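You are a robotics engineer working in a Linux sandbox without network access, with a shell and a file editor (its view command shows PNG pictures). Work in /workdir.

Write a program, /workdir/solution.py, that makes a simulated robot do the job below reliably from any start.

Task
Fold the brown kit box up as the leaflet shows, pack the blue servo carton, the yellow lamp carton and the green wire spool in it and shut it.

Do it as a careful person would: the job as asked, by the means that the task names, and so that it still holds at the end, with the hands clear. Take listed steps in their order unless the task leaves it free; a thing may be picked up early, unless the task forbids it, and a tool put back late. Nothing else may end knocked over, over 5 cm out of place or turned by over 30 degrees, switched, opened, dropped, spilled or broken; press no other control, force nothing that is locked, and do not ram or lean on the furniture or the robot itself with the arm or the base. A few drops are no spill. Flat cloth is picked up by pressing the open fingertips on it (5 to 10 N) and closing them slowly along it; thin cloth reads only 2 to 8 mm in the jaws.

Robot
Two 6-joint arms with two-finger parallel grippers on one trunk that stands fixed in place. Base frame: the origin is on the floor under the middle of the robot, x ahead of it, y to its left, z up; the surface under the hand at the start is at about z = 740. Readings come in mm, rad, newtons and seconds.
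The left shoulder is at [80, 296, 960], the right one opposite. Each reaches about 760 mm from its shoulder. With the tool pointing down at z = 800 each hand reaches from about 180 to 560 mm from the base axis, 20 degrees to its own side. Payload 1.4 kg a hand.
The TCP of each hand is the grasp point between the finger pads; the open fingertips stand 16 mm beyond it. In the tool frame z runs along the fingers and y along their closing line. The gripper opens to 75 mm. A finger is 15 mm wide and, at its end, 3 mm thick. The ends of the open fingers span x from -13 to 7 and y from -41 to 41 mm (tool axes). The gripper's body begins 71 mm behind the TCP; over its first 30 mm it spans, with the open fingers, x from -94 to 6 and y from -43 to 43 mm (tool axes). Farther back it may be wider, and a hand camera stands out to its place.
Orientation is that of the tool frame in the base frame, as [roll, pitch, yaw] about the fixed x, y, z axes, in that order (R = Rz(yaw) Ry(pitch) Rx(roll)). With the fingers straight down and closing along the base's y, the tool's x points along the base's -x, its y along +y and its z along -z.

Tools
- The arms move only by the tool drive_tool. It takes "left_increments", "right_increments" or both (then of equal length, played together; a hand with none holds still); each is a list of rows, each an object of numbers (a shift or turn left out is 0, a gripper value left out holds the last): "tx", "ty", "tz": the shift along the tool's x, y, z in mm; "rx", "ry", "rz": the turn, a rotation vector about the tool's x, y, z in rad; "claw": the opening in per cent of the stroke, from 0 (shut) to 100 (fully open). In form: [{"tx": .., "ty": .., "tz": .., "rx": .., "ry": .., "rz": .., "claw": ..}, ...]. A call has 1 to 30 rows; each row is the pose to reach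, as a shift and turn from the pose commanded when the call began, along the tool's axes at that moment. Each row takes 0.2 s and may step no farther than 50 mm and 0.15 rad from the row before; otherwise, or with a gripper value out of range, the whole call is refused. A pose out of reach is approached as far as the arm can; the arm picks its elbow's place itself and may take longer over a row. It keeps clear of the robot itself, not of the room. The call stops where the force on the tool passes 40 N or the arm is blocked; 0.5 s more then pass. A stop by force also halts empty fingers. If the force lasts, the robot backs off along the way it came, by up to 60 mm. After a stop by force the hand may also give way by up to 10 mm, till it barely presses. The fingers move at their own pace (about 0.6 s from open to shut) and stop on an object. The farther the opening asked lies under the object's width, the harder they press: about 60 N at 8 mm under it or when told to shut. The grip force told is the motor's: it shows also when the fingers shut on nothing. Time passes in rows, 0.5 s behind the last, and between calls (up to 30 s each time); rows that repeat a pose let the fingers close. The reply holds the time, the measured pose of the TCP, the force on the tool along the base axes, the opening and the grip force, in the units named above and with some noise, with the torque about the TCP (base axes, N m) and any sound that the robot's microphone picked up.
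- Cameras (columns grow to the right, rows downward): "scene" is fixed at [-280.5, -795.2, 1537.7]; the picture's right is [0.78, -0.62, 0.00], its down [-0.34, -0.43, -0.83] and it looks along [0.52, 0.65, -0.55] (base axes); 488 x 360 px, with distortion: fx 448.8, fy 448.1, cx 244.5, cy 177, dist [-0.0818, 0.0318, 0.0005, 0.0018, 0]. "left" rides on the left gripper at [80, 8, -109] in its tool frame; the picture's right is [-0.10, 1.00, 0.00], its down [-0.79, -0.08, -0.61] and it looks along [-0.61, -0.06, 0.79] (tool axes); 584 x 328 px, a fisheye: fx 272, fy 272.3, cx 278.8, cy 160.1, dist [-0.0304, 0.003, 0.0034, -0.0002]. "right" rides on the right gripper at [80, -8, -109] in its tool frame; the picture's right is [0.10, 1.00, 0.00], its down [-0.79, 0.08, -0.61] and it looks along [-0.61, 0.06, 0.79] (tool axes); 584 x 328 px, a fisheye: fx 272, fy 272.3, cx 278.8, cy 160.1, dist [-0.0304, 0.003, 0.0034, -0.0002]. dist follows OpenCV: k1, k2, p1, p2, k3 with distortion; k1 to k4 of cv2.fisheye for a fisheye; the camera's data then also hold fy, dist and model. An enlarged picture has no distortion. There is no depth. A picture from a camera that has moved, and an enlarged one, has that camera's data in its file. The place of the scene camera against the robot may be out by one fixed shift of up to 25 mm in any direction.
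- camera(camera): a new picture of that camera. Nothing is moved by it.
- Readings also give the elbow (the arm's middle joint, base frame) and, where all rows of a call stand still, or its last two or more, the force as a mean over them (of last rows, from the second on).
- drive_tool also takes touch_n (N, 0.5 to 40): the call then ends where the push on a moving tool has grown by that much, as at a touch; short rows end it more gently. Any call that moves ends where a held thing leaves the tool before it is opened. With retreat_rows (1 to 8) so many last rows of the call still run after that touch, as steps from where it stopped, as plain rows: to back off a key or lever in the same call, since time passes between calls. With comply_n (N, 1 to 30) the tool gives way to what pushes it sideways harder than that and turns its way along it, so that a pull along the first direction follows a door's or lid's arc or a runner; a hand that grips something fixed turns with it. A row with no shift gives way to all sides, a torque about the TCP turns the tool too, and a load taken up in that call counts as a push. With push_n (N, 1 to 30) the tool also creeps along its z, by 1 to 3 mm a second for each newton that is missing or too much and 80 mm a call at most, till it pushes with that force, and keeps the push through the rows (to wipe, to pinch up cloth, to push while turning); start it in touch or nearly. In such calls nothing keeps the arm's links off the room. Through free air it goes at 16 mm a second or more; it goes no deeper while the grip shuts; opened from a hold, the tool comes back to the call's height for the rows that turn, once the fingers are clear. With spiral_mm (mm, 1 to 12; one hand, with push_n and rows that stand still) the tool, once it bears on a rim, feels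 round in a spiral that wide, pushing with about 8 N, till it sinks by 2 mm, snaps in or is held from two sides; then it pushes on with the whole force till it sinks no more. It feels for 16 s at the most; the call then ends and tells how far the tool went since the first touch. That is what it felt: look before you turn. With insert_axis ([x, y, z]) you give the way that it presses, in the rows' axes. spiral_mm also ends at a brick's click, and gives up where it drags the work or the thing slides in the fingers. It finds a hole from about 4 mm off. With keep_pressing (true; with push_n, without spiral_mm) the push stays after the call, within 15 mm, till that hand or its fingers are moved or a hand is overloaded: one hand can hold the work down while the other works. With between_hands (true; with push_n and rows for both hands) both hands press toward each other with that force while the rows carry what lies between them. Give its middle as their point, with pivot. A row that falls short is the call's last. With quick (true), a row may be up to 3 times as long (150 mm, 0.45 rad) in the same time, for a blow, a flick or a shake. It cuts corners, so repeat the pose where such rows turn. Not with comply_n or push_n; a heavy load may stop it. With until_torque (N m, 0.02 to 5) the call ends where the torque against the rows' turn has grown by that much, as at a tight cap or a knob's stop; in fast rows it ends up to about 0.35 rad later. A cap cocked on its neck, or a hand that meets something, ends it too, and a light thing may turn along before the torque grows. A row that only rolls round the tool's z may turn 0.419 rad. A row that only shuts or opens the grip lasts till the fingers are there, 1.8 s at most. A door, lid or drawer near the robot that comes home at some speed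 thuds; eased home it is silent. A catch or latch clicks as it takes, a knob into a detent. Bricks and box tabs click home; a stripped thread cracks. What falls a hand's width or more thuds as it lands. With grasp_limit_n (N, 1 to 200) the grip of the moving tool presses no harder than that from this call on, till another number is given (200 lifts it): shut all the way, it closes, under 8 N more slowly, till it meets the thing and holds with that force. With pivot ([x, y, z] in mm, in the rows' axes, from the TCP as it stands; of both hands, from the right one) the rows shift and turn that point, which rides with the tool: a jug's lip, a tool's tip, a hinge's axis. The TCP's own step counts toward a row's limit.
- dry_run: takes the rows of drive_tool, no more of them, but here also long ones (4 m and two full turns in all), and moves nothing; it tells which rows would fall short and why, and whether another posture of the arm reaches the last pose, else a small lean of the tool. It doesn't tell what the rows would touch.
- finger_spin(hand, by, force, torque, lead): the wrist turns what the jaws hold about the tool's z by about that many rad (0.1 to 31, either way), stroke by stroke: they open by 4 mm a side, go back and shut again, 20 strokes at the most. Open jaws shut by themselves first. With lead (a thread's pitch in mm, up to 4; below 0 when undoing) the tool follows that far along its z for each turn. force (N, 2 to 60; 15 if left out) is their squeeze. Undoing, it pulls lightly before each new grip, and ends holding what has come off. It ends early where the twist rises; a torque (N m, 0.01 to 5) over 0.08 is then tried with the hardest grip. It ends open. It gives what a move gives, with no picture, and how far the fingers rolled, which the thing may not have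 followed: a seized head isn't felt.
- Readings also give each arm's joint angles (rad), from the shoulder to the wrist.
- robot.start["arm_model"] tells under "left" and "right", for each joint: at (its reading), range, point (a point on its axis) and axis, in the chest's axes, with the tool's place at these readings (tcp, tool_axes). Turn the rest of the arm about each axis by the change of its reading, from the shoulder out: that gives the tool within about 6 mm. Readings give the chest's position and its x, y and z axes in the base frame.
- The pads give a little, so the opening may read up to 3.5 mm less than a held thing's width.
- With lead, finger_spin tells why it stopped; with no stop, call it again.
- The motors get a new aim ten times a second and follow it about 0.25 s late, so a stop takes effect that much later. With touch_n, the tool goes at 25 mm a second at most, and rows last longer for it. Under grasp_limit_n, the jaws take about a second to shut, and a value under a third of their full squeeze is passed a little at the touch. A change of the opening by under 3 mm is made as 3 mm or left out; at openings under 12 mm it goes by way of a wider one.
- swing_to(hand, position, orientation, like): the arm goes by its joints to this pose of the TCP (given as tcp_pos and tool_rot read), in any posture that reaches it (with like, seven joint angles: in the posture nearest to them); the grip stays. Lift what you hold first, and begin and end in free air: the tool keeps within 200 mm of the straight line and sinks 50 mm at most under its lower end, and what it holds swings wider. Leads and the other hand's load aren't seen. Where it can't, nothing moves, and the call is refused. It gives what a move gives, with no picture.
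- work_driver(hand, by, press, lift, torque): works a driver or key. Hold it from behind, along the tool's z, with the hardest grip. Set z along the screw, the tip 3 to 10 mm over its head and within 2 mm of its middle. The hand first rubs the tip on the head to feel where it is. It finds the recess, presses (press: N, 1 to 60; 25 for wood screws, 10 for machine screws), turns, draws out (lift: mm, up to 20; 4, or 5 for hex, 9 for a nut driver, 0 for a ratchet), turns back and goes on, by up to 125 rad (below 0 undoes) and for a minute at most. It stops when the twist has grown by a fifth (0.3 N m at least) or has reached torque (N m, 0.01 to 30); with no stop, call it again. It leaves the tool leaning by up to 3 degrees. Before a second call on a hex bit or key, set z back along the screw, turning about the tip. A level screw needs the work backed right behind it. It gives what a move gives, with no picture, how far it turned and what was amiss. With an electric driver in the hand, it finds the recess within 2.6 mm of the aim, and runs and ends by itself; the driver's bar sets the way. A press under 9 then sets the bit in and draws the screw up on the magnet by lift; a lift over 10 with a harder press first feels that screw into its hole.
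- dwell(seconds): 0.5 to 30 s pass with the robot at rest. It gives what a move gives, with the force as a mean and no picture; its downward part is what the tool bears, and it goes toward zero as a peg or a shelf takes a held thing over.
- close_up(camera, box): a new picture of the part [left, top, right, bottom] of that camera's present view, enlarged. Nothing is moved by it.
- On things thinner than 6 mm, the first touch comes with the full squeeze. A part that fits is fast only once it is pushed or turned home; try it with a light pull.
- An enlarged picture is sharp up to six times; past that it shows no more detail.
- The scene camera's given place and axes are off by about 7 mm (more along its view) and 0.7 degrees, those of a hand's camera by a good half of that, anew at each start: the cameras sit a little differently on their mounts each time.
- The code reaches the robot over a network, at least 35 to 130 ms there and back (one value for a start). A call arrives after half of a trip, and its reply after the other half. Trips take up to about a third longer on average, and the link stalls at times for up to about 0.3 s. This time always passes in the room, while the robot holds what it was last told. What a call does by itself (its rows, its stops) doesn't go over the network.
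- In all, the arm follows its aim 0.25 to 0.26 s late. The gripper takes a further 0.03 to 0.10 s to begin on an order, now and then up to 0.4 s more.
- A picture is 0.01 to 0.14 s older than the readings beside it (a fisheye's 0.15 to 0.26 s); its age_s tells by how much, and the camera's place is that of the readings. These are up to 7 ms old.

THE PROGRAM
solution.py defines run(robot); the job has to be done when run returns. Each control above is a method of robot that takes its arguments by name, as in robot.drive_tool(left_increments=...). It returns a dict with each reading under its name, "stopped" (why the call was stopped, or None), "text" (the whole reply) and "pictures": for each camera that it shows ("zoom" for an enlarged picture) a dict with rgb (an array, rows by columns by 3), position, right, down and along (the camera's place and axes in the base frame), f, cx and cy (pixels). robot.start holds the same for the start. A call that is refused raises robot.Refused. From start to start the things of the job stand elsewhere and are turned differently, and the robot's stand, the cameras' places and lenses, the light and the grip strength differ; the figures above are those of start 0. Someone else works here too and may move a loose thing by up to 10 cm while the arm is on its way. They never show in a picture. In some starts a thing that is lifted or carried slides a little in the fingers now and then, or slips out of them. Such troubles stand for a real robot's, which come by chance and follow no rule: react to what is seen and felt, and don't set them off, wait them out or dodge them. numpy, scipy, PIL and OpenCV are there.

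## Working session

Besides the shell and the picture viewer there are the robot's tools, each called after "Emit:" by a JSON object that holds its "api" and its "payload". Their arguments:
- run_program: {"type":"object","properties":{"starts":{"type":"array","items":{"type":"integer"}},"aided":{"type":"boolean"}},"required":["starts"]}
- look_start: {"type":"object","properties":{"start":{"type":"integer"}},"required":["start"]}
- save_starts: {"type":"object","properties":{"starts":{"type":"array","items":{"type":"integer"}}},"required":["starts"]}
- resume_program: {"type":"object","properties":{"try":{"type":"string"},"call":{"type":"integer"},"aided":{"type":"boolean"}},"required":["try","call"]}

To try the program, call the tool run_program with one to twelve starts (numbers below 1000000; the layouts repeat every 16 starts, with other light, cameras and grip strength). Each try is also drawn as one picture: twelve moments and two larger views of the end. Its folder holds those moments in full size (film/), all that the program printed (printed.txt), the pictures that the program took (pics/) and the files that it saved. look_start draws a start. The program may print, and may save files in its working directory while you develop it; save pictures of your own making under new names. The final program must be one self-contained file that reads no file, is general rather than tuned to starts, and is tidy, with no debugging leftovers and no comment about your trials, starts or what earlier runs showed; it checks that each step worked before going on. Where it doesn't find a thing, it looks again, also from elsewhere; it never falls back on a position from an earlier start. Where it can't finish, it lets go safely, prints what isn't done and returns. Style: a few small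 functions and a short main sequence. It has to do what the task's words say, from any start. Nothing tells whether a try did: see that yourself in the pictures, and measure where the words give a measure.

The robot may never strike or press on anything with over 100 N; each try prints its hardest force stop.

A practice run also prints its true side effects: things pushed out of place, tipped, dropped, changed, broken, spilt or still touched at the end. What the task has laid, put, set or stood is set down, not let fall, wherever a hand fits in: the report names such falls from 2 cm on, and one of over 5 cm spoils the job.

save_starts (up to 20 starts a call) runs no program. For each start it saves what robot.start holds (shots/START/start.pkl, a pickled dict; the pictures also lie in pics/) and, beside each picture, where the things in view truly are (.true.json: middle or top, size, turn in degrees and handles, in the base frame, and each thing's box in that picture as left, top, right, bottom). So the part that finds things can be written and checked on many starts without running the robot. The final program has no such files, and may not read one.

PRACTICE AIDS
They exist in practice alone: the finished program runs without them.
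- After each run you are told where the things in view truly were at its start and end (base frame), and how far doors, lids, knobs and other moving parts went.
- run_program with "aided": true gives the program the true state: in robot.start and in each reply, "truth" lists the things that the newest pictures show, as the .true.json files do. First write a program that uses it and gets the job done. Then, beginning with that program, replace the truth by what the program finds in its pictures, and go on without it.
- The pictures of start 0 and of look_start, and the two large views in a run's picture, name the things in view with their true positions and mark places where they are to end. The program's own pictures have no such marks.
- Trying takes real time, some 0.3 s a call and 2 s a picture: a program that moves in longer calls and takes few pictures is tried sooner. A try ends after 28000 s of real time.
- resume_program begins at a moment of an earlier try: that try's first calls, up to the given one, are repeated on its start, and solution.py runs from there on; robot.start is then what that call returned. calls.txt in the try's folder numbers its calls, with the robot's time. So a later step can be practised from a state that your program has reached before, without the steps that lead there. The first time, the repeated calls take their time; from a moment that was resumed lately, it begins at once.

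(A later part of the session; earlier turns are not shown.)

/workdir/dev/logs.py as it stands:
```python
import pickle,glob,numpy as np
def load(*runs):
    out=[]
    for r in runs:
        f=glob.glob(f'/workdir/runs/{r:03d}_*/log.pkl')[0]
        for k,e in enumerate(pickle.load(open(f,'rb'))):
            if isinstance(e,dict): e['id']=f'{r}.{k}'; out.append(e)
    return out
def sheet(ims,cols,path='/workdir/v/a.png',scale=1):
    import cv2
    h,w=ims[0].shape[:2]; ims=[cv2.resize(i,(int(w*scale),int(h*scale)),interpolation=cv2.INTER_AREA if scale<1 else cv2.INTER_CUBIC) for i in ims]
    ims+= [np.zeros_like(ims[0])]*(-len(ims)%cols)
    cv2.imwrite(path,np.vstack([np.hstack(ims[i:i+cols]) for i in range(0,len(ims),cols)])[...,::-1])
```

```bash
cd /workdir/dev; cat p5_survey.py
```

```text
# ---------------------------------------------------------------- surveying the table

# Points on the leaflet's sheet, across and up from the middle of its foot: its brown drawings, and paper between them.
LEAFLET_LEAN = frame(rotation=rot(X, 62))
DRAWINGS = [(u, v, 0) for u in (-150, -50, 51, 152) for v in (222, 140)] + [(u, 52, 0) for u in (-150, -24, 128)]
PAPER = [(u, v, 0) for u in (-150, -100, -50, 0, 50, 100, 150) for v in (182, 97)] + [(u, 52, 0) for u in (-91, 45, 75, 185)] + [
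    (u, v, 0) for u in (-201, 201) for v in (30, 170, 250)] + [(u, 270, 0) for u in (60, 110, 160)]
ITEMS = {"blue servo carton": (60, 42, 22), "yellow lamp carton": (70, 36, 20), "green wire spool": (46, 46, 22)}
CELLS = np.stack([*np.mgrid[100:900:8, -720:720:8], np.full((100, 180), TABLE_Z)], -1)
MIDDLE = level(450, 0, 0, TABLE_Z)
WAYS = (rot(Z, np.arange(0, 360, 15)) @ X)[:, :2].T


def seek(rig, name, find, views):
    """What a function finds in the views; where it finds nothing, the hands look where it last was, then all over the table."""
    for attempt, hand in enumerate(rig.hands * 7):
        found = find(views)
        if found is not None:
            return found
        if name in rig.things and attempt < 4:
            poses, _ = viewpoints(hand, rig.things[name].pose[None, :3, 3], 230, 380, 30)
        else:
            poses, _ = viewpoints(hand, apply(MIDDLE, rig.random.uniform((-150, -350, 0), (200, 350, 0), (1, 3))), 330, 520, 40)
        poses = poses[(poses[:, 2, 3] > 1030) | ("leaflet" in rig.things)]
        if len(poses):
            hand.travel(poses[(poses @ hand.mount)[:20, 2, 2].argmin()], 75)
            views.append(hand.view())
    raise Trouble(f"the {name} is nowhere to be seen")


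def find_leaflet(rig, views, around, spread):
    points, weights = apply(LEAFLET_LEAN, DRAWINGS + PAPER), np.r_[[1.0] * len(DRAWINGS), [-len(DRAWINGS) / len(PAPER)] * len(PAPER)]
    pose = seek(rig, "leaflet", lambda views: locate(rig, views, points, weights, around, spread), views)
    rig.things["leaflet"] = Block(pose @ LEAFLET_LEAN, (-225, 0, -100), (225, 315, 12))
    return pose


def outline(name, size, share=1.0):
    """Points round an item's foot, in a frame under its middle; a share narrows the spool."""
    ring = rot(Z, np.arange(0, 360, 9)) @ X
    return (share * ring if "spool" in name else np.clip(1.5 * ring, -1, 1)) * size / 2


def patch_reach(view, colour, point):
    """How far the patch of a colour round a point reaches in all directions, or nan where an arm or the picture's rim cuts it off."""
    _, labels = cv2.connectedComponents(cv2.dilate(view.colours[colour].astype(np.uint8), np.ones((5, 5), np.uint8)))
    near = view.read(labels, point + np.c_[(*grid(*[np.arange(-36, 37, 3)] * 2), np.zeros(625))])
    pixels = np.argwhere(np.isin(labels, np.flatnonzero(np.bincount(near, near > 0) > 20)) & view.colours[colour])[:, ::-1]
    if len(pixels) < 60:
        return np.full(WAYS.shape[1], np.nan)
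    x, y = pixels[(pixels @ WAYS).argmax(0)].T
    return np.where(cv2.erode(view.clear, np.ones((3, 3), np.uint8))[y, x], (pixels @ WAYS).max(0), np.nan)


def fit_item(rig, name, size, spot, patches):
    """The misfit in mm and the place of an item of this size near a spot, from views with the reach of its patch."""
    foot = outline(name, size, 0.83)
    rims = np.vstack([foot + Z, foot + size * Z])

    def misfit(poses):
        return np.mean([scale * np.nanmean(abs((view.pixels(apply(poses, rims)) @ WAYS).max(-2) - reach), -1) for scale, view, reach in patches], 0)

    pose = search(rig, lambda poses: -misfit(poses), level(*spot[:2], 0, TABLE_Z + CARD / 2), (30, 30, 90), 1000)
    return misfit(pose) + (size[2] != ITEMS[name][2]), Block(pose, -size * (0.5, 0.5, 0), size * (0.5, 0.5, 1))


def find_item(rig, name, views, hidden=8):
    """An item as it lies, flat or on its side; None where the views do not show it, or hide more of its 24 sides than allowed."""
    colour, cells, last = name.split()[0], CELLS + 12 * Z, rig.things[name].pose if name in rig.things else MIDDLE
    votes = sum(view.read(view.colours[colour], cells) for view in views) / (sum(view.shows(cells) for view in views) + 0.2 * len(views))
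    votes = cv2.blur(votes, (7, 7)) * (rig.inland(cells) > -20) / (150 + norm(cells - last[:3, 3], axis=-1))
    sizes = np.array(ITEMS[name])[[[0, 1, 2], [0, 2, 1]]][:1 + ("carton" in name)]
    for _ in range(3):
        if votes.max() < 1e-5:
            break
        spot = cells.reshape(-1, 3)[votes.argmax()]
        votes[norm(cells - spot, axis=-1) < 90] = 0
        patches = [(norm(view.camera[:3, 3] - spot) / view.picture["f"], view, patch_reach(view, colour, spot)) for view in views]
        patches = sorted((patch for patch in patches if np.isnan(patch[2]).sum() <= hidden), key=lambda patch: patch[0] + np.isnan(patch[2]).mean())[:2]
        if patches:
            misfit, block = min((fit_item(rig, name, size, spot, patches) for size in sizes), key=lambda fit: fit[0])
            print('item', name, len(patches), where(block.pose), block.high[2], misfit.round(1), np.isnan(patches[0][2]).sum(), TRUE.get(name))
            if misfit < 5.5:
                return block
    return None


def table_edge(rig, views):
    """A frame on the table's near edge, with x across the table, from where the views show the dark floor."""
    cells = CELLS[::2, 30:-30:2].reshape(-1, 3)
    votes = np.sign(sum(view.read(2.0 * np.any(list(view.colours.values()), 0) - 1, cells) for view in views))
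    return search(rig, lambda poses: (apply(inv(poses), cells)[..., 0] > 0) @ votes, level(250, 0, 0, TABLE_Z), (350, 0, 80), 600)


def far_apart(hand, count):
    """Poses with a good view of the blank, in postures that differ as much as they can."""
    box = hand.rig.box
    poses, q = viewpoints(hand, apply(box.pose, surface(box, 40)), 220, 340, 55)
    told = np.array([np.linalg.slogdet(information(hand.sight(pose), box)[-6:, -6:] + np.eye(6) / 100)[1] for pose in poses[:200]])
    good = np.argsort(-told)[:max(count, len(told) // 3)]
    chosen = list(good[:1])
    while len(chosen) < min(count, len(good)):
        chosen.append(good[norm(q[good, None] - q[chosen], axis=-1).min(1).argmax()])
    return poses[sorted(chosen, key=lambda n: q[n, 5])]


def shoot_blank(hand):
    """Views of the blank from several postures, each with the arm's reading; the camera's mount is fitted on the way."""
    shots, share = [], 0
    hand.other.park()
    for pose in far_apart(hand, 7):
        hand.travel(pose, 75)
        shots.append((hand, hand.reading(), hand.view()))
        log_view(hand, shots[-1][2], None)
        if share < 0.74:
            fingers = hand.rig.robot.close_up(camera=hand.side, box=[170, 90, 380, 300])["pictures"]["zoom"]
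            hand.mount, share = max((hand.mount, share), fit_mount(fingers, hand.mount, hand.opening()), key=lambda fit: fit[1])
    return shots


def fit_blank(view, pose, loose):
    """Fit the flat blank near a pose, and the camera, to a view; None if that fails."""
    fit = None if pose is None else fit_box(view, Box(pose), np.r_[loose[:3], [0.01] * len(CREASES), loose[3:]])
    return fit if fit and fit.beats(70, 2) else None


def adjust(rig, sightings):
    """Fit the arms' errors and the blank's pose to the cameras' poses as seen from the blank; gives each view's misfit."""
    def residual(x):
        for hand, own in zip(rig.hands, x[4:].reshape(2, 9)):
            hand.chain.correct(np.radians(own[:6]), own[6:], x[3])
        blank, errors = rig.box.pose @ level(*x[:3]), []
        for hand, reading, fit in sightings:
            off = log6(inv(fit.camera) @ fit.box.pose @ inv(blank) @ hand.pose(reading) @ hand.mount)
            doubt = np.linalg.cholesky(fit.covariance[-6:, -6:] + np.diag(np.square(CAMERA_DOUBT)))
            errors.append(np.linalg.solve(doubt, np.r_[off[:3], np.degrees(off[3:])]))
        return np.ravel(errors)

    spread = np.r_[60, 60, 20, 1, [0.3, 0.3, 0.3, 3, 3, 3, 3, 3, 3] * 2]
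    x = 0 * spread
    for scale in (15, 5, 2.5):
        x = robust_fit(residual, x, spread, scale, 3, 1)[0]
    misfits = norm(residual(x * spread).reshape(-1, 6), axis=1)
    rig.box = rig.box.at(rig.box.pose @ level(*(x * spread)[:3]))
    print('adjust', len(sightings), where(rig.box.pose), (x * spread)[3:], misfits)
    return misfits


def learn_offsets(rig, shots):
    """Calibrate both arms from their shots; True if enough of these then agree."""
    for slack in (1, 0.4):
        sightings = []
        for hand, reading, view in shots:
            view.camera = hand.pose(reading) @ hand.mount
            pose = locate_box(rig, [view], rig.box, (120, 120, 30)) if slack == 1 else rig.box.pose
            fit = fit_blank(view, pose, np.r_[0.01, 0.01, 0.01, slack * np.array([25, 25, 25, 5, 5, 5])])
            sightings += [(hand, reading, fit)] * bool(fit)
        misfits = adjust(rig, sightings) if sightings else []
    agreeing = [hand for (hand, *_), misfit in zip(sightings, misfits) if misfit < 6]
    return all(agreeing.count(hand) >= 5 for hand in rig.hands)


def calibrate(rig):
    """Learn the readings' errors from views of the flat blank; gives these views."""
    for _ in range(3):
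        shots = [shot for hand in rig.hands for shot in shoot_blank(hand)]
        agreed = learn_offsets(rig, shots)
        for hand in rig.hands:
            hand.goal = hand.pose()
        if agreed:
            return [view for *_, view in shots]
    raise Trouble("the hands cannot be calibrated")


def survey(rig):
    """Find the blank and the leaflet, calibrate the arms, and find the table's edge and the items."""
    picture = rig.robot.start["pictures"]["scene"]
    scene = View(picture, camera_pose(picture), np.vstack([hand.balls() for hand in rig.hands]), table_grey(picture["rgb"]))
    views = [scene, *(hand.view() for hand in rig.hands)]
    rig.box = Box(seek(rig, "box", lambda views: locate_box(rig, views, Box(MIDDLE), (300, 400, 180)), views))
    fit = fit_blank(scene, locate_box(rig, [scene], rig.box, (120, 120, 30)), (20, 20, 2, 12, 12, 12, 0.7, 0.7, 0.7))
    if fit:
        rig.box, scene.camera = fit.box, fit.camera
    leaflet = find_leaflet(rig, [scene], MIDDLE @ level(100, 0, 0), (450, 650, 180))
    print('first', leaflet[:2, 3], yaw_of(leaflet).round(), rig.box.pose[:2, 3], yaw_of(rig.box.pose).round())
    views = calibrate(rig)
    leaflet = find_leaflet(rig, views, leaflet, (130, 130, 20))
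    print('leaflet', leaflet[:2, 3], yaw_of(leaflet).round())
    rig.edge = table_edge(rig, views)
    for name in ITEMS:
        rig.things[name] = seek(rig, name, lambda views: find_item(rig, name, views) or find_item(rig, name, views[-1:]), views)
```

```bash
cd /workdir; cat runs/077_start48/dev.txt | cut -c1-220 | head -40; echo ------; cat runs/077_start63/dev.txt | cut -c1-220 | grep -v "nothing" | head -40; ls runs/077_start48 runs/077_start48/pics | head -80
```

```text
first [633.4 -93.9] -98.0 [422.7 -14.3] 163.0
    see0 nothing
    see1 nothing
    see2 nothing
    see3 nothing
    see4 nothing
    see5 nothing
    see6 nothing
    see7 nothing
    see8 nothing
    see9 nothing
    see10 nothing
    see11 nothing
    see12 nothing
    see13 nothing
adjust 7 (430,-19,163) [-0.7  0.1  0.1 -0.2 -3.1  1.7  1.8 -0.1  0.8  2.3  0.   0.1  0.   1.3 -1.3 -1.4  0.1 -0.8  2.7] [1.8 1.7 1.3 1.7 1.8 2.  0.6]
adjust 14 (429,-20,163) [-0.7  0.   0.1 -0.2 -3.1  1.7  1.9 -0.4  0.3  2.3  0.   0.2  0.   0.8 -1.2 -1.   0.4 -0.3  1.8] [1.8 1.7 1.1 1.7 1.  1.7 2.  2.2 2.2 1.9 1.7 3.  3.2 3.1]
leaflet [640.6 -99.2] -102.0
item blue servo carton 1 (151,-418,306) 22.0 31.4 4 ([386.0, 298.0, 751.0], 152.0, 0)
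item blue servo carton 1 (185,-432,314) 42.0 29.0 4 ([386.0, 298.0, 751.0], 152.0, 0)
item blue servo carton 1 (149,-596,301) 22.0 42.9 4 ([386.0, 298.0, 751.0], 152.0, 0)
item blue servo carton 1 (153,-391,309) 42.0 30.5 4 ([386.0, 298.0, 751.0], 152.0, 0)
item blue servo carton 1 (185,-435,316) 42.0 29.1 4 ([386.0, 298.0, 751.0], 152.0, 0)
item blue servo carton 1 (150,-595,301) 22.0 42.8 4 ([386.0, 298.0, 751.0], 152.0, 0)
item blue servo carton 1 (153,-395,15) 22.0 30.8 4 ([386.0, 298.0, 751.0], 152.0, 0)
item blue servo carton 1 (187,-434,315) 42.0 29.0 4 ([386.0, 298.0, 751.0], 152.0, 0)
item blue servo carton 2 (198,-133,12) 22.0 45.4 0 ([386.0, 298.0, 751.0], 152.0, 0)
item blue servo carton 1 (247,6,80) 22.0 11.3 0 ([386.0, 298.0, 751.0], 152.0, 0)
item blue servo carton 1 (212,-14,269) 22.0 16.1 0 ([386.0, 298.0, 751.0], 152.0, 0)
item blue servo carton 1 (149,-372,311) 42.0 31.0 4 ([386.0, 298.0, 751.0], 152.0, 0)
item blue servo carton 1 (183,-432,314) 42.0 29.0 4 ([386.0, 298.0, 751.0], 152.0, 0)
item blue servo carton 2 (198,-133,12) 22.0 45.4 0 ([386.0, 298.0, 751.0], 152.0, 0)
item blue servo carton 1 (150,-383,357) 42.0 31.1 4 ([386.0, 298.0, 751.0], 152.0, 0)
item blue servo carton 2 (228,-14,4) 22.0 11.1 0 ([386.0, 298.0, 751.0], 152.0, 0)
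item blue servo carton 1 (187,-433,314) 42.0 29.0 4 ([386.0, 298.0, 751.0], 152.0, 0)
item blue servo carton 2 (140,-361,317) 42.0 27.5 0 ([386.0, 298.0, 751.0], 152.0, 0)
item blue servo carton 2 (122,-437,306) 22.0 33.6 0 ([386.0, 298.0, 751.0], 152.0, 0)
item blue servo carton 2 (228,-14,4) 22.0 11.1 0 ([386.0, 298.0, 751.0], 152.0, 0)
item blue servo carton 1 (142,-279,320) 42.0 13.5 0 ([386.0, 298.0, 751.0], 152.0, 0)
item blue servo carton 1 (143,-318,323) 42.0 17.0 0 ([386.0, 298.0, 751.0], 152.0, 0)
------
first [637.5 -88.4] -97.0 [361.2 -86.6] -38.0
Stopped, since the hands cannot be calibrated. Not done: finding the things, raising the sides, locking the front wall, raising the lid, packing the items, shutting the box.
FAILED 
MARK end 241.4 (361,-87,322) 
runs/077_start48:
calls.txt
dev.txt
end.pkl
film
film.png
log.pkl
pics
printed.txt
solution.py

runs/077_start48/pics:
000_left.json
000_left.png
000_right.json
000_right.png
000_scene.json
000_scene.png
002_left.json
002_left.png
004_right.json
004_right.png
012_left.json
012_left.png
013_zoom.json
013_zoom.png
017_left.json
017_left.png
020_left.json
020_left.png
024_left.json
024_left.png
028_left.json
028_left.png
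031_left.json
031_left.png
035_left.json
035_left.png
041_right.json
041_right.png
042_zoom.json
042_zoom.png
045_right.json
045_right.png
046_zoom.json
046_zoom.png
050_right.json
050_right.png
051_zoom.json
051_zoom.png
055_right.json
055_right.png
058_right.json
058_right.png
062_right.json
062_right.png
066_right.json
066_right.png
071_right.json
071_right.png
075_left.json
075_left.png
080_right.json
080_right.png
084_left.json
084_left.png
087_right.json
087_right.png
091_left.json
091_left.png
094_right.json
094_right.png
098_left.json
098_left.png
101_right.json
101_right.png
105_left.json
105_left.png
108_right.json
108_right.png
```

```bash
cd /workdir/dev; cat p5_see.py
```

```text
# ---------------------------------------------------------------- views

def table_grey(rgb):
    """The colour cast of a camera, from the bright and dull parts of its picture."""
    pixels = rgb.reshape(-1, 3) + 1.0
    light = pixels.mean(1)
    grey = np.median(pixels[(light > np.median(light)) & (pixels[:, 0] < 1.35 * pixels[:, 2]) & (pixels.max(1) < 248)], 0)
    return grey / grey.mean()


def parts_with(mask, seeds):
    """The connected parts of a mask that hold a seed."""
    _, labels = cv2.connectedComponents(mask.astype(np.uint8))
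    return np.isin(labels, labels[seeds & mask])


SHELF_BALLS = np.c_[(*grid((120, 70, 10), np.arange(-405, 406, 27), 845, 50),)]


class Sight:
    """A camera at a pose, and the part of its picture that the shelf and the balls of the arms leave clear."""

    def __init__(self, picture, camera, arms):
        self.picture, self.camera = picture, camera
        self.clear = np.pad(np.ones(np.subtract(picture["rgb"].shape[:2], 8), np.uint8), 4)
        balls = np.vstack([arms, SHELF_BALLS])
        centres = apply(inv(camera), balls[:, :3])
        far = norm(centres, axis=1)
        circles = np.c_[project(picture, centres), 1.1 * picture["f"] * np.arcsin(np.minimum(balls[:, 3] / far, 1))]
        for x, y, radius in circles[(far > balls[:, 3] + 25) & (centres[:, 2] > 0.15 * far)].round().astype(int).tolist():
            cv2.circle(self.clear, (x, y), radius, 0, -1)

    def pixels(self, points):
        return project(self.picture, apply(inv(self.camera), points))

    def read(self, image, points):
        """The image's values at points in the room; zero where these do not show."""
        local = apply(inv(self.camera), points)
        x, y = np.moveaxis(np.clip(project(self.picture, local) + 0.5, 0, np.subtract(image.shape[::-1], 1)).astype(int), -1, 0)
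        return image[y, x] * self.clear[y, x] * (local[..., 2] > 0.5 * norm(local, axis=-1))

    def shows(self, points):
        return self.read(self.clear, points) > 0


class View(Sight):
    """A picture, sorted by colours."""

    def __init__(self, picture, camera, arms, grey):
        super().__init__(picture, camera, arms)
        red, green, blue = cv2.split(cv2.GaussianBlur((picture["rgb"] / grey).astype(np.float32), (0, 0), 0.7) + 3)
        self.light, self.warmth = (red + green + blue) / 3, red - blue
        warm, lush, lit = np.log(red / blue), np.log(green / red), self.light > 22
        yellowish = lit & (warm > 0.13) & (abs(red - green - 0.2 * self.warmth) < 0.15 * self.warmth + 1)
        self.colours = {"brown": lit & (warm > 0.17) & (lush < -0.24 * warm) & (lush > -0.55 * warm),
                        "yellow": parts_with(yellowish, (warm > 0.9) & (lush > -0.2 * warm)),
                        "blue": lit & (warm < -0.17) & (blue > 1.05 * green),
                        "green": lit & (lush > 0.24) & (green > 1.08 * blue),
                        "white": (self.light > 0.5 * np.percentile(self.light, 88)) & (abs(warm) < 0.17) & (lush < 0.045)}
        self.card = cv2.GaussianBlur(self.colours["brown"] - 1.0 * self.colours["white"], (0, 0), 1.5)


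def search(rig, score, around, spread, count):
    """The pose on the table that scores best, by trials spread about a pose and then ever closer round the best ones."""
    x = rig.random.uniform(-1, 1, (count, 3)) * spread
    for share in 1.5 / count ** (1 / 3) * 0.55 ** np.arange(7):
        best = x[np.argsort(-score(around @ level(*x.T)))[:30]]
        x = np.vstack([best, *(best + rig.random.normal(0, share, (15, *best.shape)) * spread)])
    return around @ level(*best[0])


def locate(rig, views, points, weights, around, spread):
    """Where a thing stands whose points of weight 1 are brown and those of weight -1 white; None if it does not show."""
    def score(poses):
        return sum(view.read(view.card, apply(poses, points)) for view in views) @ weights

    pose = search(rig, score, around, spread, int(np.clip(np.prod(spread) / 2000, 1000, 1.2e6 / len(points))))
    seen = sum(view.shows(apply(pose, points)) for view in views) @ abs(weights)
    return pose if seen > 0.2 * abs(weights).sum() and score(pose) > 0.45 * seen else None


# ---------------------------------------------------------------- seeing the box

def edge_samples():
    """Points along all the panels' outlines: the panel's number, the point and the outline's direction in its frame."""
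    rows = [(k, a + t * (b - a), unit(b - a)) for k, outline in enumerate(OUTLINES.values())
            for a, b in zip(outline, np.roll(outline, -1, 0)) for t in np.arange(3, norm(b - a) - 1, 6) / norm(b - a)]
    return map(np.array, zip(*rows))


def hangs_on(panel, crease):
    return panel is not None and (panel == crease or hangs_on(PANELS[panel][0], crease))


EDGE_PANEL, EDGE_POINT, EDGE_WAY = edge_samples()
HANGS_ON = np.array([[hangs_on(panel, crease) for crease in CREASES] for panel in PANELS])
STENCILS = np.array([cv2.fillPoly(np.zeros((220, 280), np.uint8), [(outline[:, :2] + 110).round().astype(int)], 1)
                     for outline in OUTLINES.values()])
POSE_DOUBT, CAMERA_DOUBT, UNSEEN, FLAT = (3.0, 3.0, 1.0), (1.0, 1.0, 1.0, 0.3, 0.3, 0.3), 15.0, 7.0


def surface(box, step):
    """Points spread over all the box's panels, in its own frame."""
    points = []
    for name, stencil in zip(PANELS, STENCILS):
        y, x = step * np.array(np.nonzero(stencil[5::step, 5::step])) - 105
        points.append(apply(inv(box.pose) @ box.frame(name), np.c_[x, y, 0 * x]))
    return np.vstack(points)


def locate_box(rig, views, box, spread):
    points = surface(box, 21)
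    return locate(rig, views, points, np.ones(len(points)), box.pose, spread)


def first_hit(frames, eye, points):
    """The panel that each ray from the eye through the points meets first, or -1, and how far behind its point."""
    local = inv(frames)
    origin, rays = apply(local, eye)[:, None], unit(points - eye) @ np.swapaxes(local[:, :3, :3], 1, 2)
    far = -origin[..., 2] / (rays[..., 2] + 1e-9)
    x, y = np.moveaxis(np.clip(origin[..., :2] + far[..., None] * rays[..., :2] + 110.5, 0, (279, 219)).astype(int), -1, 0)
    far = np.where((far > 0) & (STENCILS[np.arange(len(frames))[:, None], y, x] > 0), far, np.inf)
    return np.where(far.min(0) < np.inf, far.argmin(0), -1), far.min(0) - norm(points - eye, axis=-1)


def visible_edges(sight, box):
    """The box's edges that show: their panels, points, directions across them, a pixel's size there, whether card
    lies behind, and how far they shift with the box's pose, its creases and the camera's pose."""
    frames, eye = np.array([*box.frames.values()]), sight.camera[:3, 3]
    own = frames[EDGE_PANEL]
    points, along = ((own[:, :3, :3] @ v[..., None])[..., 0] for v in (EDGE_POINT, EDGE_WAY))
    normal, ray = own[:, :3, 2], points + own[:, :3, 3] - eye
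    outward = np.cross(along, normal)
    points = eye + ray - CARD / 2 * normal * np.sign(dot(normal, ray) * dot(outward, ray))[:, None]
    across, size = unit(np.cross(along, ray)), norm(ray, axis=1) / sight.picture["f"]
    across *= np.sign(dot(across, outward))[:, None]
    inner, depth = first_hit(frames, eye, points - across * (2.5 * size + CARD / 2 * abs(dot(across, normal)))[:, None])
    outer, behind = first_hit(frames, eye, points + across * (2.5 * size + 1)[:, None])
    contrast = (outer < 0) | (behind * abs(dot(unit(ray), frames[outer, :3, 2])) > 7)
    seen = ((inner == EDGE_PANEL) | (depth > 8)) & contrast & sight.shows(points) & (abs(dot(along, unit(ray))) < 0.93)
    points, across = points[seen], across[seen]

    def turning(pivots, axes):
        return np.radians(np.einsum("npk,pk->np", np.cross(points[:, None] - pivots, across[:, None]), axes))

    shift = np.c_[across @ box.pose[:3, :2], turning(box.pose[None, :3, 3], Z[None]),
                  turning(frames[1:, :3, 3], -frames[1:, :3, 1]) * HANGS_ON[EDGE_PANEL[seen]],
                  -across @ sight.camera[:3, :3], -turning(eye[None], sight.camera[:3, :3].T)]
    return EDGE_PANEL[seen], points, across, size[seen], outer[seen] >= 0, shift


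def edge_noise(size, on_card):
    return 0.4 + size * (0.4 + 0.5 * on_card)


def edge_offsets(view, points, across, size, on_card, spread):
    """How far across from each point the picture shows an edge, or nan; the spread tells how far off it may be."""
    reach = np.ceil(min(30, 2 + 2.5 * np.max(spread / size, initial=0)))
    steps = np.arange(-reach, reach + 0.1, 0.5) * size[:, None]
    pixels = view.pixels(points[:, None] + steps[..., None] * across[:, None])
    light, warmth = sample(view.light, pixels), sample(view.warmth, pixels)
    fall = np.where(on_card[:, None], abs(light[:, :-4] - light[:, 4:]), warmth[:, :-4] - warmth[:, 4:])
    a, b, c, steps = fall[:, :-2], fall[:, 1:-1], fall[:, 2:], steps[:, 3:-3]
    strength = b / (np.minimum(light[:, :-6], light[:, 6:]) + 10) / (1 + on_card[:, None])
    merit = (b >= a) * (b > c) * (strength > 0.055) * np.sqrt(strength.clip(0, 0.25)) * np.exp(-0.5 * (steps / spread[:, None]) ** 2)
    best = np.arange(len(points)), merit.argmax(1)
    offsets = steps[best] + size / 4 * ((a - c) / np.minimum(a - 2 * b + c, -1e-6))[best]
    return np.where(merit[best] > 0.01, offsets, np.nan)


class Fit(NamedTuple):
    """A box fitted to a picture, with the camera's pose, the covariance that is left, and each panel's edge points that match and miss."""
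    box: Box
    camera: np.ndarray
    covariance: np.ndarray
    matches: np.ndarray
    misses: np.ndarray

    @property
    def merit(self):
        return sum(self.matches - 0.6 * self.misses)

    def beats(self, count, ratio):
        return sum(self.matches) > max(count, ratio * sum(self.misses))

    @property
    def good(self):
        return self.beats(40, 1.2)


def fit_box(view, box, doubt, used=np.ones(len(PANELS), bool), shares=(0.7, 0.45, 0.25, 0.12, 0.06, 0.03, 0)):
    """Fit the box's pose, its creases and the camera's pose to the edges in a view. The doubt tells how far off
    each of them may be, in mm and degrees, and the shares how much of that each round searches."""
    view, camera, x = copy(view), view.camera, 0 * doubt
    for share in shares:
        view.camera, fitted = camera @ exp6(np.r_[x[-6:-3], np.radians(x[-3:])]), box.changed(x[:-6])
        panels, points, across, size, on_card, shift = visible_edges(view, fitted)
        noise, vague = edge_noise(size, on_card), share * norm(shift * doubt, axis=1)
        offsets = edge_offsets(view, points, across, size, on_card, np.hypot(vague, 2 * noise))
        wanted, step = np.nan_to_num(offsets), 0 * x
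        for scale in (1, 0.5, 0.3, 0.3):
            weights = (np.isfinite(offsets) & used[panels]) / (np.hypot(noise, scale * vague) ** 2 + (wanted - shift @ step) ** 2) / 3
            information = shift.T @ (weights[:, None] * shift) + np.diag(doubt ** -2.0)
            step = np.linalg.solve(information, shift.T @ (weights * wanted) - x / doubt ** 2)
        x = x + step
    matched = abs(offsets - shift @ step) < 1.2 * noise
    return Fit(box.changed(x[:-6]), camera @ exp6(np.r_[x[-6:-3], np.radians(x[-3:])]), inv(information),
               *(np.bincount(panels[some], minlength=len(PANELS)) for some in (matched, ~matched)))


def doubts(rig):
    """How far off the box's pose, its creases and a camera's pose may be. While a crease is in doubt, so is the pose."""
    creases = np.maximum([rig.doubt[name] * (name not in rig.locked) for name in CREASES], 1.0)
    return np.r_[np.array(POSE_DOUBT) * (3 if creases.max() > 10 else 1), creases, CAMERA_DOUBT]


def agreement(view, box):
    """How well the box's edges lie on those of the picture."""
    _, points, across, size, on_card, _ = visible_edges(view, box)
    near = 1.5 * edge_noise(size, on_card)
    return np.where(abs(edge_offsets(view, points, across, size, on_card, near)) < near, 1, -0.6).sum()


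def best_fit(view, box, doubt):
    """Fit the box; a crease that may be far off is first left out of it, then tried at all its angles."""
    view, vague, angles = copy(view), doubt[3:-6] > 10, np.arange(-54, 109, 3.0)
    first = fit_box(view, box, doubt, ~HANGS_ON[:, vague].any(1))
    if not vague.any():
        return first
    view.camera, found = first.camera, first.box
    for name in np.array(CREASES)[vague]:
        scores = [agreement(view, found.folded({name: angle})) - min(abs(angle - box.angles[name]) / 5, 5) for angle in angles]
        found = found.folded({name: angles[np.argmax(scores)]})
    return max(fit_box(view, found, doubt, shares=(0.3, 0.15, 0.07, 0.03, 0)), fit_box(view, box, doubt), key=lambda fit: fit.merit)


def relocate(rig, view, box, spread):
    """Where the box has got to in a view, from its brown faces and the rim of its silhouette; None if it does not show."""
    _, points, across, _, on_card, _ = visible_edges(view, box)
    inner, outer = (apply(inv(box.pose), (points + off * across)[~on_card][::2]) for off in (-5, 5))
    brown = np.vstack([surface(box, 21), inner])
    return locate(rig, [view], np.vstack([brown, outer]), np.repeat((1.0, -1.0), (len(brown), len(outer))), box.pose, spread)


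def make_out(rig, view, box, slack=1):
    """The best fit of a box to a view, where it was or else where it has got to; the slack widens the doubt of its pose."""
    fit = best_fit(view, box, np.r_[slack * doubts(rig)[:3], doubts(rig)[3:]])
    for enough, spread in ((4, (120, 120, 40)), (1, (200, 200, 120))):
        pose = None if fit.beats(40, enough) else relocate(rig, view, box, spread)
        moved = fit if pose is None else best_fit(view, box.at(pose), np.r_[9, 9, 3, doubts(rig)[3:]])
        fit = moved if moved.beats(40, 1.5) and moved.merit > fit.merit + 15 else fit
    return fit


def doubts_left(rig, fit):
    """How far off each crease may still be after a fit."""
    amiss = (fit.misses > 1.5 * fit.matches + 4)[1:] & [abs(rig.box.angles[name]) > FLAT for name in CREASES]
    unproven = (doubts(rig)[3:-6] > 10) & (fit.matches @ HANGS_ON < np.maximum(8, 1.5 * fit.misses @ HANGS_ON))
    return dict(zip(CREASES, np.where(amiss | unproven, UNSEEN, np.sqrt(np.diag(fit.covariance)[3:-6]))))


def observe(hand):
    """Look from where the hand is and correct what is known of the box, if the view shows it well; gives the fit."""
    rig, view = hand.rig, hand.view()
    fit = make_out(rig, view, rig.box)
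    log_view(hand, view, fit)
    if fit.good:
        rig.doubt = doubts_left(rig, fit)
        rig.box = fit.box.folded({name: rig.box.angles[name] for name in CREASES if rig.doubt[name] > 10} | rig.locked)
        rig.things |= {item: rig.things[item]._replace(pose=rig.box.pose @ pose) for item, pose in rig.packed.items()}
    return fit


def unmoved(hand):
    """Look whether the box still stands where it did; someone may have moved it."""
    planned, fit = hand.rig.box.pose, observe(hand)
    off = log6(inv(planned) @ hand.rig.box.pose)
    return norm(off[:2]) < 15 and abs(off[5]) < 0.09 and sum(fit.misses) < 1.2 * sum(fit.matches) + 25


def confirm(hand):
    if not unmoved(hand):
        raise Trouble("the box is not where it was")


def information(sight, box):
    """How much a view would tell of the box's pose, its creases and the camera's pose."""
    *_, size, on_card, shift = visible_edges(sight, box)
    shift = shift / (edge_noise(size, on_card) * (2 + on_card))[:, None]
    return shift.T @ shift


def viewpoints(hand, targets, near, far, margin):
    """Free poses from which the hand's camera looks at one of the targets, and their joint angles."""
    random, count = hand.rig.random, 1200
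    targets = random.choice(targets, count)
    turns = rot(random.normal(size=(count, 3)), random.uniform(0, 35, count)) @ hand.pointing(targets, *random.uniform((-15, -120), (55, 120), (count, 2)).T)[:, :3, :3]
    poses = frame(targets, turns) @ frame(-apply(hand.mount, np.outer(random.uniform(near, far, count), (0, -0.28, 0.96))))
    q, room = hand.chain.solve(poses)
    poses = poses[(room > 0.15) & (q[:, 2] < 2.4)]
    poses = poses[np.minimum(hand.clearance(poses, hand.width, hand.rig.box), gap(hand.chain.balls(poses, hand.width), hand.other.balls()) - 25) > margin]
    return poses, hand.chain.solve(poses)[0]


def face(hand, names, elsewhere):
    """Go where the box's pose and the named creases show best, if wanted away from where the hand is."""
    rig, chosen = hand.rig, [0, 1, 2, *(3 + CREASES.index(name) for name in names)]

    def doubt_left(pose):
        left = np.diag(inv(information(hand.sight(pose), rig.box) + np.diag(doubts(rig) ** -2.0)))
        return left[chosen].sum() ** 0.5

    poses, q = viewpoints(hand, [apply(rig.box.frame(name), np.mean(BOUNDS[name], 0)) for name in ("base", *names)], 190, 340, 25)
    way = abs(q - hand.chain.solve(hand.goal)[0]).max(-1)
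    options = [(doubt_left(poses[n]) + 0.4 * way[n], n) for n in np.flatnonzero(way > 0.3 * elsewhere)[:50]]
    if options:
        hand.travel(poses[min(options)[1]])


def inspect(hand, *names):
    """Look at the box from the best places until its pose and the named creases are known well."""
    rig = hand.rig
    for attempt in range(6):
        if attempt:
            hand = hand.other if attempt % 2 == 0 else hand
            hand.other.park()
            rig.doubt.update({name: UNSEEN + 4 * attempt for name in names if rig.doubt[name] > 7})
        face(hand, names, attempt > 0)
        if observe(hand).good and all(rig.doubt[name] < 4.5 + 0.5 * attempt for name in names):
            return
    raise Trouble("the box cannot be made out")


def tell_apart(hand, *states):
    """Which of these sets of angles the box shows best, looking from several places if that is not plain."""
    rig, merits = hand.rig, np.zeros(len(states))
    rig.doubt = {name: 6 if name in states[0] else 3 for name in CREASES}
    for attempt in range(5):
        face(hand, [*states[0]][:3], attempt > 0)
        view = hand.view()
        fits = [make_out(rig, view, rig.box.folded(state), 3) for state in states]
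        log_view(hand, view, max(fits, key=lambda fit: fit.merit))
        if any(fit.beats(40, 2.5) for fit in fits):
            merits += [fit.merit for fit in fits]
            rig.box = fits[merits.argmax()].box
        print('  apart', merits)
        if merits.max() - np.sort(merits)[-2] > 40 - 6 * attempt:
            break
    if not merits.any():
        raise Trouble("the box cannot be made out")
    return states[merits.argmax()]


def review(hand, angles):
    """Note the angles that a move should have left, and look how they are."""
    rig = hand.rig
    rig.box = rig.box.folded(angles | rig.locked)
    rig.doubt = {name: UNSEEN if name in angles else max(rig.doubt[name], 3) for name in CREASES}
    inspect(hand, *angles)
```

```bash
cd /workdir/dev; cat x_common.py; cat vw.py; cat t40.py; cat p2_cam.py
```

```text
import pickle, time, os
np.set_printoptions(precision=1,suppress=True,linewidth=200)
LOG=[]; TRUE={}; TRACE=[]
def truth(rig):
    r=rig.reply
    for t in r.get('truth',[]):
        n=t['name'][14:] or 'base'
        if t['name'].startswith('brown kit box') and n in PANELS:
            if 'moves' in t: TRUE[n]=t['now']
            if n=='base': TRUE['pose']=frame([t['centre'][0],t['centre'][1],740],rot(Z,t['yaw']))
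        elif t['name'] in ITEMS and 'centre' in t: TRUE[t['name']]=(t['centre'],t['yaw'],t['tilt'])
    if 'pose' not in TRUE: return rig.box
    b=Box(TRUE['pose'],{k:v for k,v in TRUE.items() if k in PANELS})
    pts=[(apply(inv(b.pose)@b.frame(n),(BOUNDS[n][0]+BOUNDS[n][1])/2),t['centre']) for t in r.get('truth',[]) for n in [t['name'][14:]] if t['name'].startswith('brown kit box') and n in ('lid','lid flap','inner wall','front wall','back wall') and 'centre' in t]
    num=den=0
    for p,c in pts:
        d=apply(inv(b.pose),c); num+=p[0]*d[1]-p[1]*d[0]; den+=p[:2]@p[:2]
    b.pose=b.pose@frame(rotation=rot(Z,np.degrees(num/(den+100**2))))
    return b
SHORT={''.join(w[0] for w in k.split()):k for k in PANELS}
def show(b): return ' '.join(f'{s}{b.angles[k]:.0f}' for s,k in SHORT.items() if abs(b.angles[k])>2.5)
def where(T): return '(%.0f,%.0f,%.0f)'%(*T[:2,3],yaw_of(T)%360)
def rig_axes(h): return h.rig.box.pose[:3,:3]
def differ(a,b,least=2.5): return ' '.join(f'{s}{a.angles[k]:.0f}' for s,k in SHORT.items() if abs(a.angles[k]-b.angles[k])>least)
def trace(h,tag):
    r=h.rig.reply
    if 'truth' in r: print('     .',tag,f"w{h.opening():.0f}"*(h.opening()>1),(r['stopped'] or '')[:30],differ(truth(h.rig),h.rig.box))
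def log_view(hand,view,fit):
    rig=hand.rig; t=truth(rig); pic=dict(view.picture); pic['rgb']=cv2.imencode('.jpg',pic['rgb'],[1,97])[1]
    LOG.append(dict(side=hand.side,pic=pic,pose=hand.pose(),reading=hand.reading(),mount=hand.mount,grey=hand.grey,true=(t.pose,t.angles),prior=(rig.box.pose,rig.box.angles),doubt=dict(rig.doubt),clock=rig.reply['clock'],
        fit=fit and (fit.box.pose,fit.box.angles,fit.camera),balls=[h.chain.balls(h.pose(),h.opening()) for h in rig.hands]))
    bad=fit and fit.misses>1.5*fit.matches+4
    if fit: print(f'    see{len(LOG)-1} {hand.side[0]} t{rig.reply["clock"]:.0f} {sum(fit.matches)}/{sum(fit.misses)}',where(fit.box.pose),differ(fit.box,rig.box),'| true',where(t.pose),differ(t,fit.box,3.5),'| amiss'*any(bad),*[s for s,b in zip(SHORT,bad) if b])
    else: print(f'    see{len(LOG)-1} nothing')
def save_state(rig,name='state.pkl'):
    d={k:v for k,v in rig.__dict__.items() if k not in('robot','hands','box','reply')}; d['things']={k:tuple(v) for k,v in rig.things.items()}
    pickle.dump(([{k:v for k,v in h.__dict__.items() if k not in('rig','chain','nominal')} for h in rig.hands],(rig.box.pose,rig.box.angles),[h.chain.__dict__ for h in rig.hands],d,TRUE),open(name,'wb'))
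def mark(rig,tag):
    rig.ask('dwell',seconds=.55); save_state(rig,tag+'.pkl'); print('MARK',tag,round(rig.reply['clock'],1),where(rig.box.pose),show(rig.box))
def load_state(robot,path):
    ds,B,cs,d,T=pickle.load(open('/workdir/runs/'+path,'rb')); rig=Rig.__new__(Rig); rig.robot=robot; rig.hands=[]
    rig.reply=robot.dwell(seconds=.5)
    for e,c in zip(ds,cs):
        h=Hand.__new__(Hand); h.__dict__.update(e); h.rig=rig; h.chain=Chain.__new__(Chain); h.chain.__dict__.update(c); h.nominal=copy(h.chain); h.nominal.offsets=np.zeros(6); h.nominal.stand=np.eye(4); rig.hands.append(h)
    rig.locked={}; rig.__dict__.update(d); rig.packed=d['packed'] if isinstance(d.get('packed'),dict) else {n:inv(B[0])@d['things'][n][0] for n in d.get('packed',())}; TRUE.update(T); rig.box=Box(*B); rig.things={k:Block(v[0],np.array(v[1]),np.array(v[2])) for k,v in rig.things.items()}
    RIG[:]=[rig]; return rig
RIG=[]
def new_rig(robot):
    RIG[:]=[Rig(robot)]; return RIG[0]
real_run=run
def run(robot):
    try: main(Spy(robot))
    except Trouble as e: print('TROUBLE',e)
    finally:
        pickle.dump(LOG,open('log.pkl','wb'))
        if RIG: mark(RIG[0],'end')
class Spy:
    """prints what the robot says beyond its readings"""
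    def __init__(s,robot): s.r=robot; s.start=robot.start; s.Refused=robot.Refused
    def __getattr__(s,name):
        f=getattr(s.r,name)
        def g(**k):
            r=f(**k)
            if name in('drive_tool','swing_to'):
                odd=[l for l in r['text'].split('\n') if l.strip() and not l.startswith(('clock','left_','right_','chest','truth','stops so far')) and 'joints allow' not in l]
                if odd: print('  SAYS',r['clock'],' | '.join(odd)[:200])
            return r
        return g
_out=open('dev.txt','w',buffering=1) if '/workdir/dev' not in os.getcwd() else None
_print=print
def print(*a,**k): _print(*a,**k,file=_out)
def resumed(robot,runs='07*'):
    """the state at the mark whose time is that of robot.start"""
    import glob,re
    now=robot.start['clock']; p0=robot.start['left_tcp_pos']
    hits=[(abs(float(l.split()[2])-now),f,l) for f in glob.glob(f'/workdir/runs/{runs}/dev.txt') for l in open(f) if l.startswith('MARK')]
    _,f,l=min(hits); tag=l.split()[1]; run=f.split('/')[-2]; print('resumed',run,l.strip())
    rig=load_state(robot,f'{run}/{tag}.pkl')
    if [m for m in open(f) if m.startswith('MARK '+tag)][-1]!=l:
        x,y,a=eval(l.split()[3]); rig.box=Box(level(x,y,a,TABLE_Z),{SHORT[k]:float(v) for k,v in re.findall(r' ([a-z]+)(-?\d+)',l.split(')')[1])}); rig.locked={}; rig.clicks=0; TRUE.clear()
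        rig.doubt=dict.fromkeys(CREASES,3.)
        for h in rig.hands:
            h.command,h.load,h.unsure=h.reading(),np.zeros(6),True; h.goal,h.width=h.pose(),h.opening(); h.swing(h.goal)
    return rig
def variant():
    return int(open('/workdir/dev/counter').read())
from fake import *
from logs import sheet
import glob
globals().update({k:v for k,v in vars(S).items() if not k.startswith('__') and k!='print'})
def entries(run):
    L=pickle.load(open(glob.glob(f'/workdir/runs/{run}/log.pkl')[0],'rb'))
    for k,e in enumerate(L): e['pic']['rgb']=cv2.imdecode(e['pic']['rgb'],1); e['id']=f'{run}.{k}'
    return L
def view_of(e,camera=None): return View(e['pic'],e['pose']@e['mount'] if camera is None else camera,np.vstack(e['balls']),e['grey'])
def draw(v,box,camera=None,tag='',s=1):
    v=copy(v); v.camera=v.camera if camera is None else camera; im=v.picture['rgb'].copy(); im[v.clear==0]=im[v.clear==0]*.6+(40,0,0); im=cv2.resize(im,None,fx=s,fy=s,interpolation=cv2.INTER_CUBIC)
    _,p,a,size,card,J=visible_edges(v,box); o=edge_offsets(v,p,a,size,card,2+0*size)
    for u,ok,c in zip(v.pixels(p),abs(o)<1.2*edge_noise(size,card),card): cv2.circle(im,tuple(int(t) for t in (u+.5)*s),1,((0,255,255) if c else (0,255,0)) if ok else (255,0,0),-1)
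    cv2.putText(im,tag,(5,20),0,.6,(255,255,0),2); return im
if __name__=='__main__':
    ims=[]
    for a in sys.argv[1:]:
        run,ks=a.split(':'); L=entries(run)
        for k in ks.split(','):
            e=L[int(k)]; f=e['fit']; ims.append(draw(view_of(e),Box(*(f[:2] if f else e['true'])),f[2] if f else None,e['id']))
    sheet(ims,min(2,len(ims)),scale=1.2)
import pickle,sys,cv2,numpy as np
def ims(run,idx):
    L=pickle.load(open(f'/workdir/runs/{run}/log.pkl','rb'))
    out=[]
    for i in idx:
        e=L[i]; im=cv2.imdecode(e['pic']['rgb'],1)[...,::-1].copy()
        cv2.putText(im,f'{run} {i}',(5,20),0,.6,(0,0,255),2); out.append(im)
    return out
if __name__=='__main__':
    I=[]
    for a in sys.argv[1:]:
        r,i=a.split(':'); I+=ims(r,[int(k) for k in i.split(',')])
    while len(I)%2: I.append(I[0]*0)
    cv2.imwrite('/workdir/v/a.png',np.vstack([np.hstack(I[k:k+2]) for k in range(0,len(I),2)]))


# ---------------------------------------------------------------- pictures

def camera_pose(picture):
    axes = np.transpose([picture["right"], picture["down"], picture["along"]])
    return frame(picture["position"], Rotation.from_matrix(axes).as_matrix())


def project(picture, points):
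    """Pixels of points given in the camera's frame."""
    x, y, z = np.moveaxis(points, -1, 0)
    model, k = picture.get("model"), picture.get("dist")
    if model == "fisheye":
        r = np.hypot(x, y) + 1e-9
        t = np.arctan2(r, z)
        scale = np.where(t < 1.5, t * np.polyval([*k[::-1], 1], t * t), 50.0) / r
        a, b = x * scale, y * scale
    else:
        a, b = x / np.maximum(z, 1e-3), y / np.maximum(z, 1e-3)
        if model == "radial":
            r2 = np.minimum(a * a + b * b, 1.0)
            g = 1 + r2 * (k[0] + r2 * (k[1] + r2 * k[4]))
            a, b = (a * g + 2 * k[2] * a * b + k[3] * (r2 + 2 * a * a),
                    b * g + k[2] * (r2 + 2 * b * b) + 2 * k[3] * a * b)
    return np.stack([picture["f"] * a + picture["cx"], picture.get("fy", picture["f"]) * b + picture["cy"]], -1)


def sample(image, pixels):
    return map_coordinates(image, [pixels[..., 1], pixels[..., 0]], order=1, mode="nearest")


def inside_picture(picture, pixels, margin=2):
    height, width = picture["rgb"].shape[:2]
    return ((pixels >= margin) & (pixels <= (width - 1 - margin, height - 1 - margin))).all(-1)


def edge_normals(picture, points, along, outward):
    """Pixels of edge points (camera's frame) and the edges' outward normals in the picture."""
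    pixels = project(picture, points)
    tangent = unit(project(picture, points + 0.3 * along) - pixels)
    normal = tangent[:, ::-1] * (-1, 1)
    side = ((project(picture, points + 0.3 * outward) - pixels) * normal).sum(1)
    return pixels, normal * np.where(side < 0, -1, 1)[:, None]


def steepest_fall(image, pixels, normal, reach):
    """Where the image falls most steeply along each normal, and by how much."""
    steps = np.arange(-reach - 1.5, reach + 1.51, 0.5)
    line = pixels[:, None] + steps[:, None] * normal[:, None]
    across = normal[:, None, ::-1] * (-1, 1)
    profile = sum(sample(image, line + k * across) for k in (-1, 0, 1)) / 3
    fall = profile[:, :-4] - profile[:, 4:]
    best = np.argmax(fall[:, 1:-1], 1) + 1
    a, b, c = (fall[np.arange(len(best)), best + k] for k in (-1, 0, 1))
    shift = steps[best + 2] + 0.5 * np.clip(0.5 * (a - c) / np.minimum(a - 2 * b + c, -1e-6), -1, 1)
    return pixels + shift[:, None] * normal, b


def robust_fit(residual, x, spread, scale, rounds=4, noise=None):
    """Gauss-Newton with outliers weighed down; x is counted in units of its spread, with a prior at zero."""
    for _ in range(rounds):
        r = residual(x * spread)
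        J = np.transpose([(residual((x + 0.01 * e) * spread) - r) / 0.01 for e in np.eye(len(x))])
        w = 1 / ((noise or scale) * (1 + (r / scale) ** 2)) ** 2
        H = J.T @ (w[:, None] * J) + np.eye(len(x))
        x = x - np.linalg.solve(H, J.T @ (w * r) + x)
    return x, H


# ---------------------------------------------------------------- the fingers in their own camera

TIP_Z, FINGER_EDGE_X = 16.0, 6.2
FINGER_SLOPE = ((-35, -25, -15, -5, 5, 14), (-45.0, -37.85, -31.35, -24.95, -18.2, -9.8))
FINGER_THICKNESS = ((-45, -32, -20, -9, -2, 5, 14), (20.3, 14.9, 9.8, 6.0, 4.9, 3.65, 2.05))


def finger_outline(opening):
    """Points of both fingers' silhouettes in the tool frame, with the directions along and out of them."""
    half, rows = opening / 2 + 0.95, []
    for z in np.arange(13, -35, -1.5):
        x, next_x = np.interp([z, z - 1], *FINGER_SLOPE)
        rows.append([(x, half, z), (next_x - x, 0, -1), -Y])
    for z in np.arange(13, -45, -1.5):
        y, next_y = np.interp([z, z - 1], *FINGER_THICKNESS)
        rows.append([(FINGER_EDGE_X, half + y, z), (0, next_y - y, -1), Y])
    rows += [[(FINGER_EDGE_X - 0.4, half + y, TIP_Z - 0.4), Y, X + Z] for y in (1.0, 1.2, 1.4, 1.6)]
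    return np.swapaxes(np.vstack([rows, np.array(rows) * (1, -1, 1)]), 0, 1)


def fit_mount(picture, mount, opening):
    """The hand camera's pose in the tool frame, from the fingers' outline; and the share of it that fits."""
    points, along, outward = finger_outline(opening)
    dark = -picture["rgb"].mean(-1)
    zoom = picture["f"] / 272
    spread, x = np.array([4, 4, 4, 0.006, 0.006, 0.006]), np.zeros(6)
    for reach in zoom * np.array([20, 13, 8, 5, 3, 2, 1.5]):
        T = inv(mount @ exp6(x * spread))
        pixels, normal = edge_normals(picture, apply(T, points), along @ T[:3, :3].T, outward @ T[:3, :3].T)
        edges, fall = steepest_fall(dark, pixels, normal, reach)
        seen = (fall > 8) & inside_picture(picture, edges)

        def residual(v):
            return ((project(picture, apply(inv(mount @ exp6(v)), points)) - edges) * normal).sum(1)[seen]

        x, _ = robust_fit(residual, x, spread, max(0.4 * zoom, reach / 5))
    return mount @ exp6(x * spread), np.sum(abs(residual(x * spread)) < 0.6 * zoom) / len(points)
```

```bash
cd /workdir/dev; cat > t90.py <<'E'
import cv2,numpy as np
I=[]
for r in ('077_start48','077_start63'):
    row=[]
    for c in ('scene','left','right'):
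        im=cv2.imread(f'/workdir/runs/{r}/pics/000_{c}.png'); im=cv2.resize(im,None,fx=400/im.shape[0],fy=400/im.shape[0]); row.append(im)
    I.append(np.hstack(row))
cv2.imwrite('/workdir/v/b.png',np.vstack(I))
E
python3 t90.py; python3 t40.py 077_start48:1,4,8,11 077_start63:1,8; grep -n "grey" p4_hand.py
```

```text
54:        self.grey = table_grey(self.lens["rgb"])
237:        return View(picture, pose @ self.mount, np.vstack([self.balls(pose), self.other.balls()]), self.grey)
```

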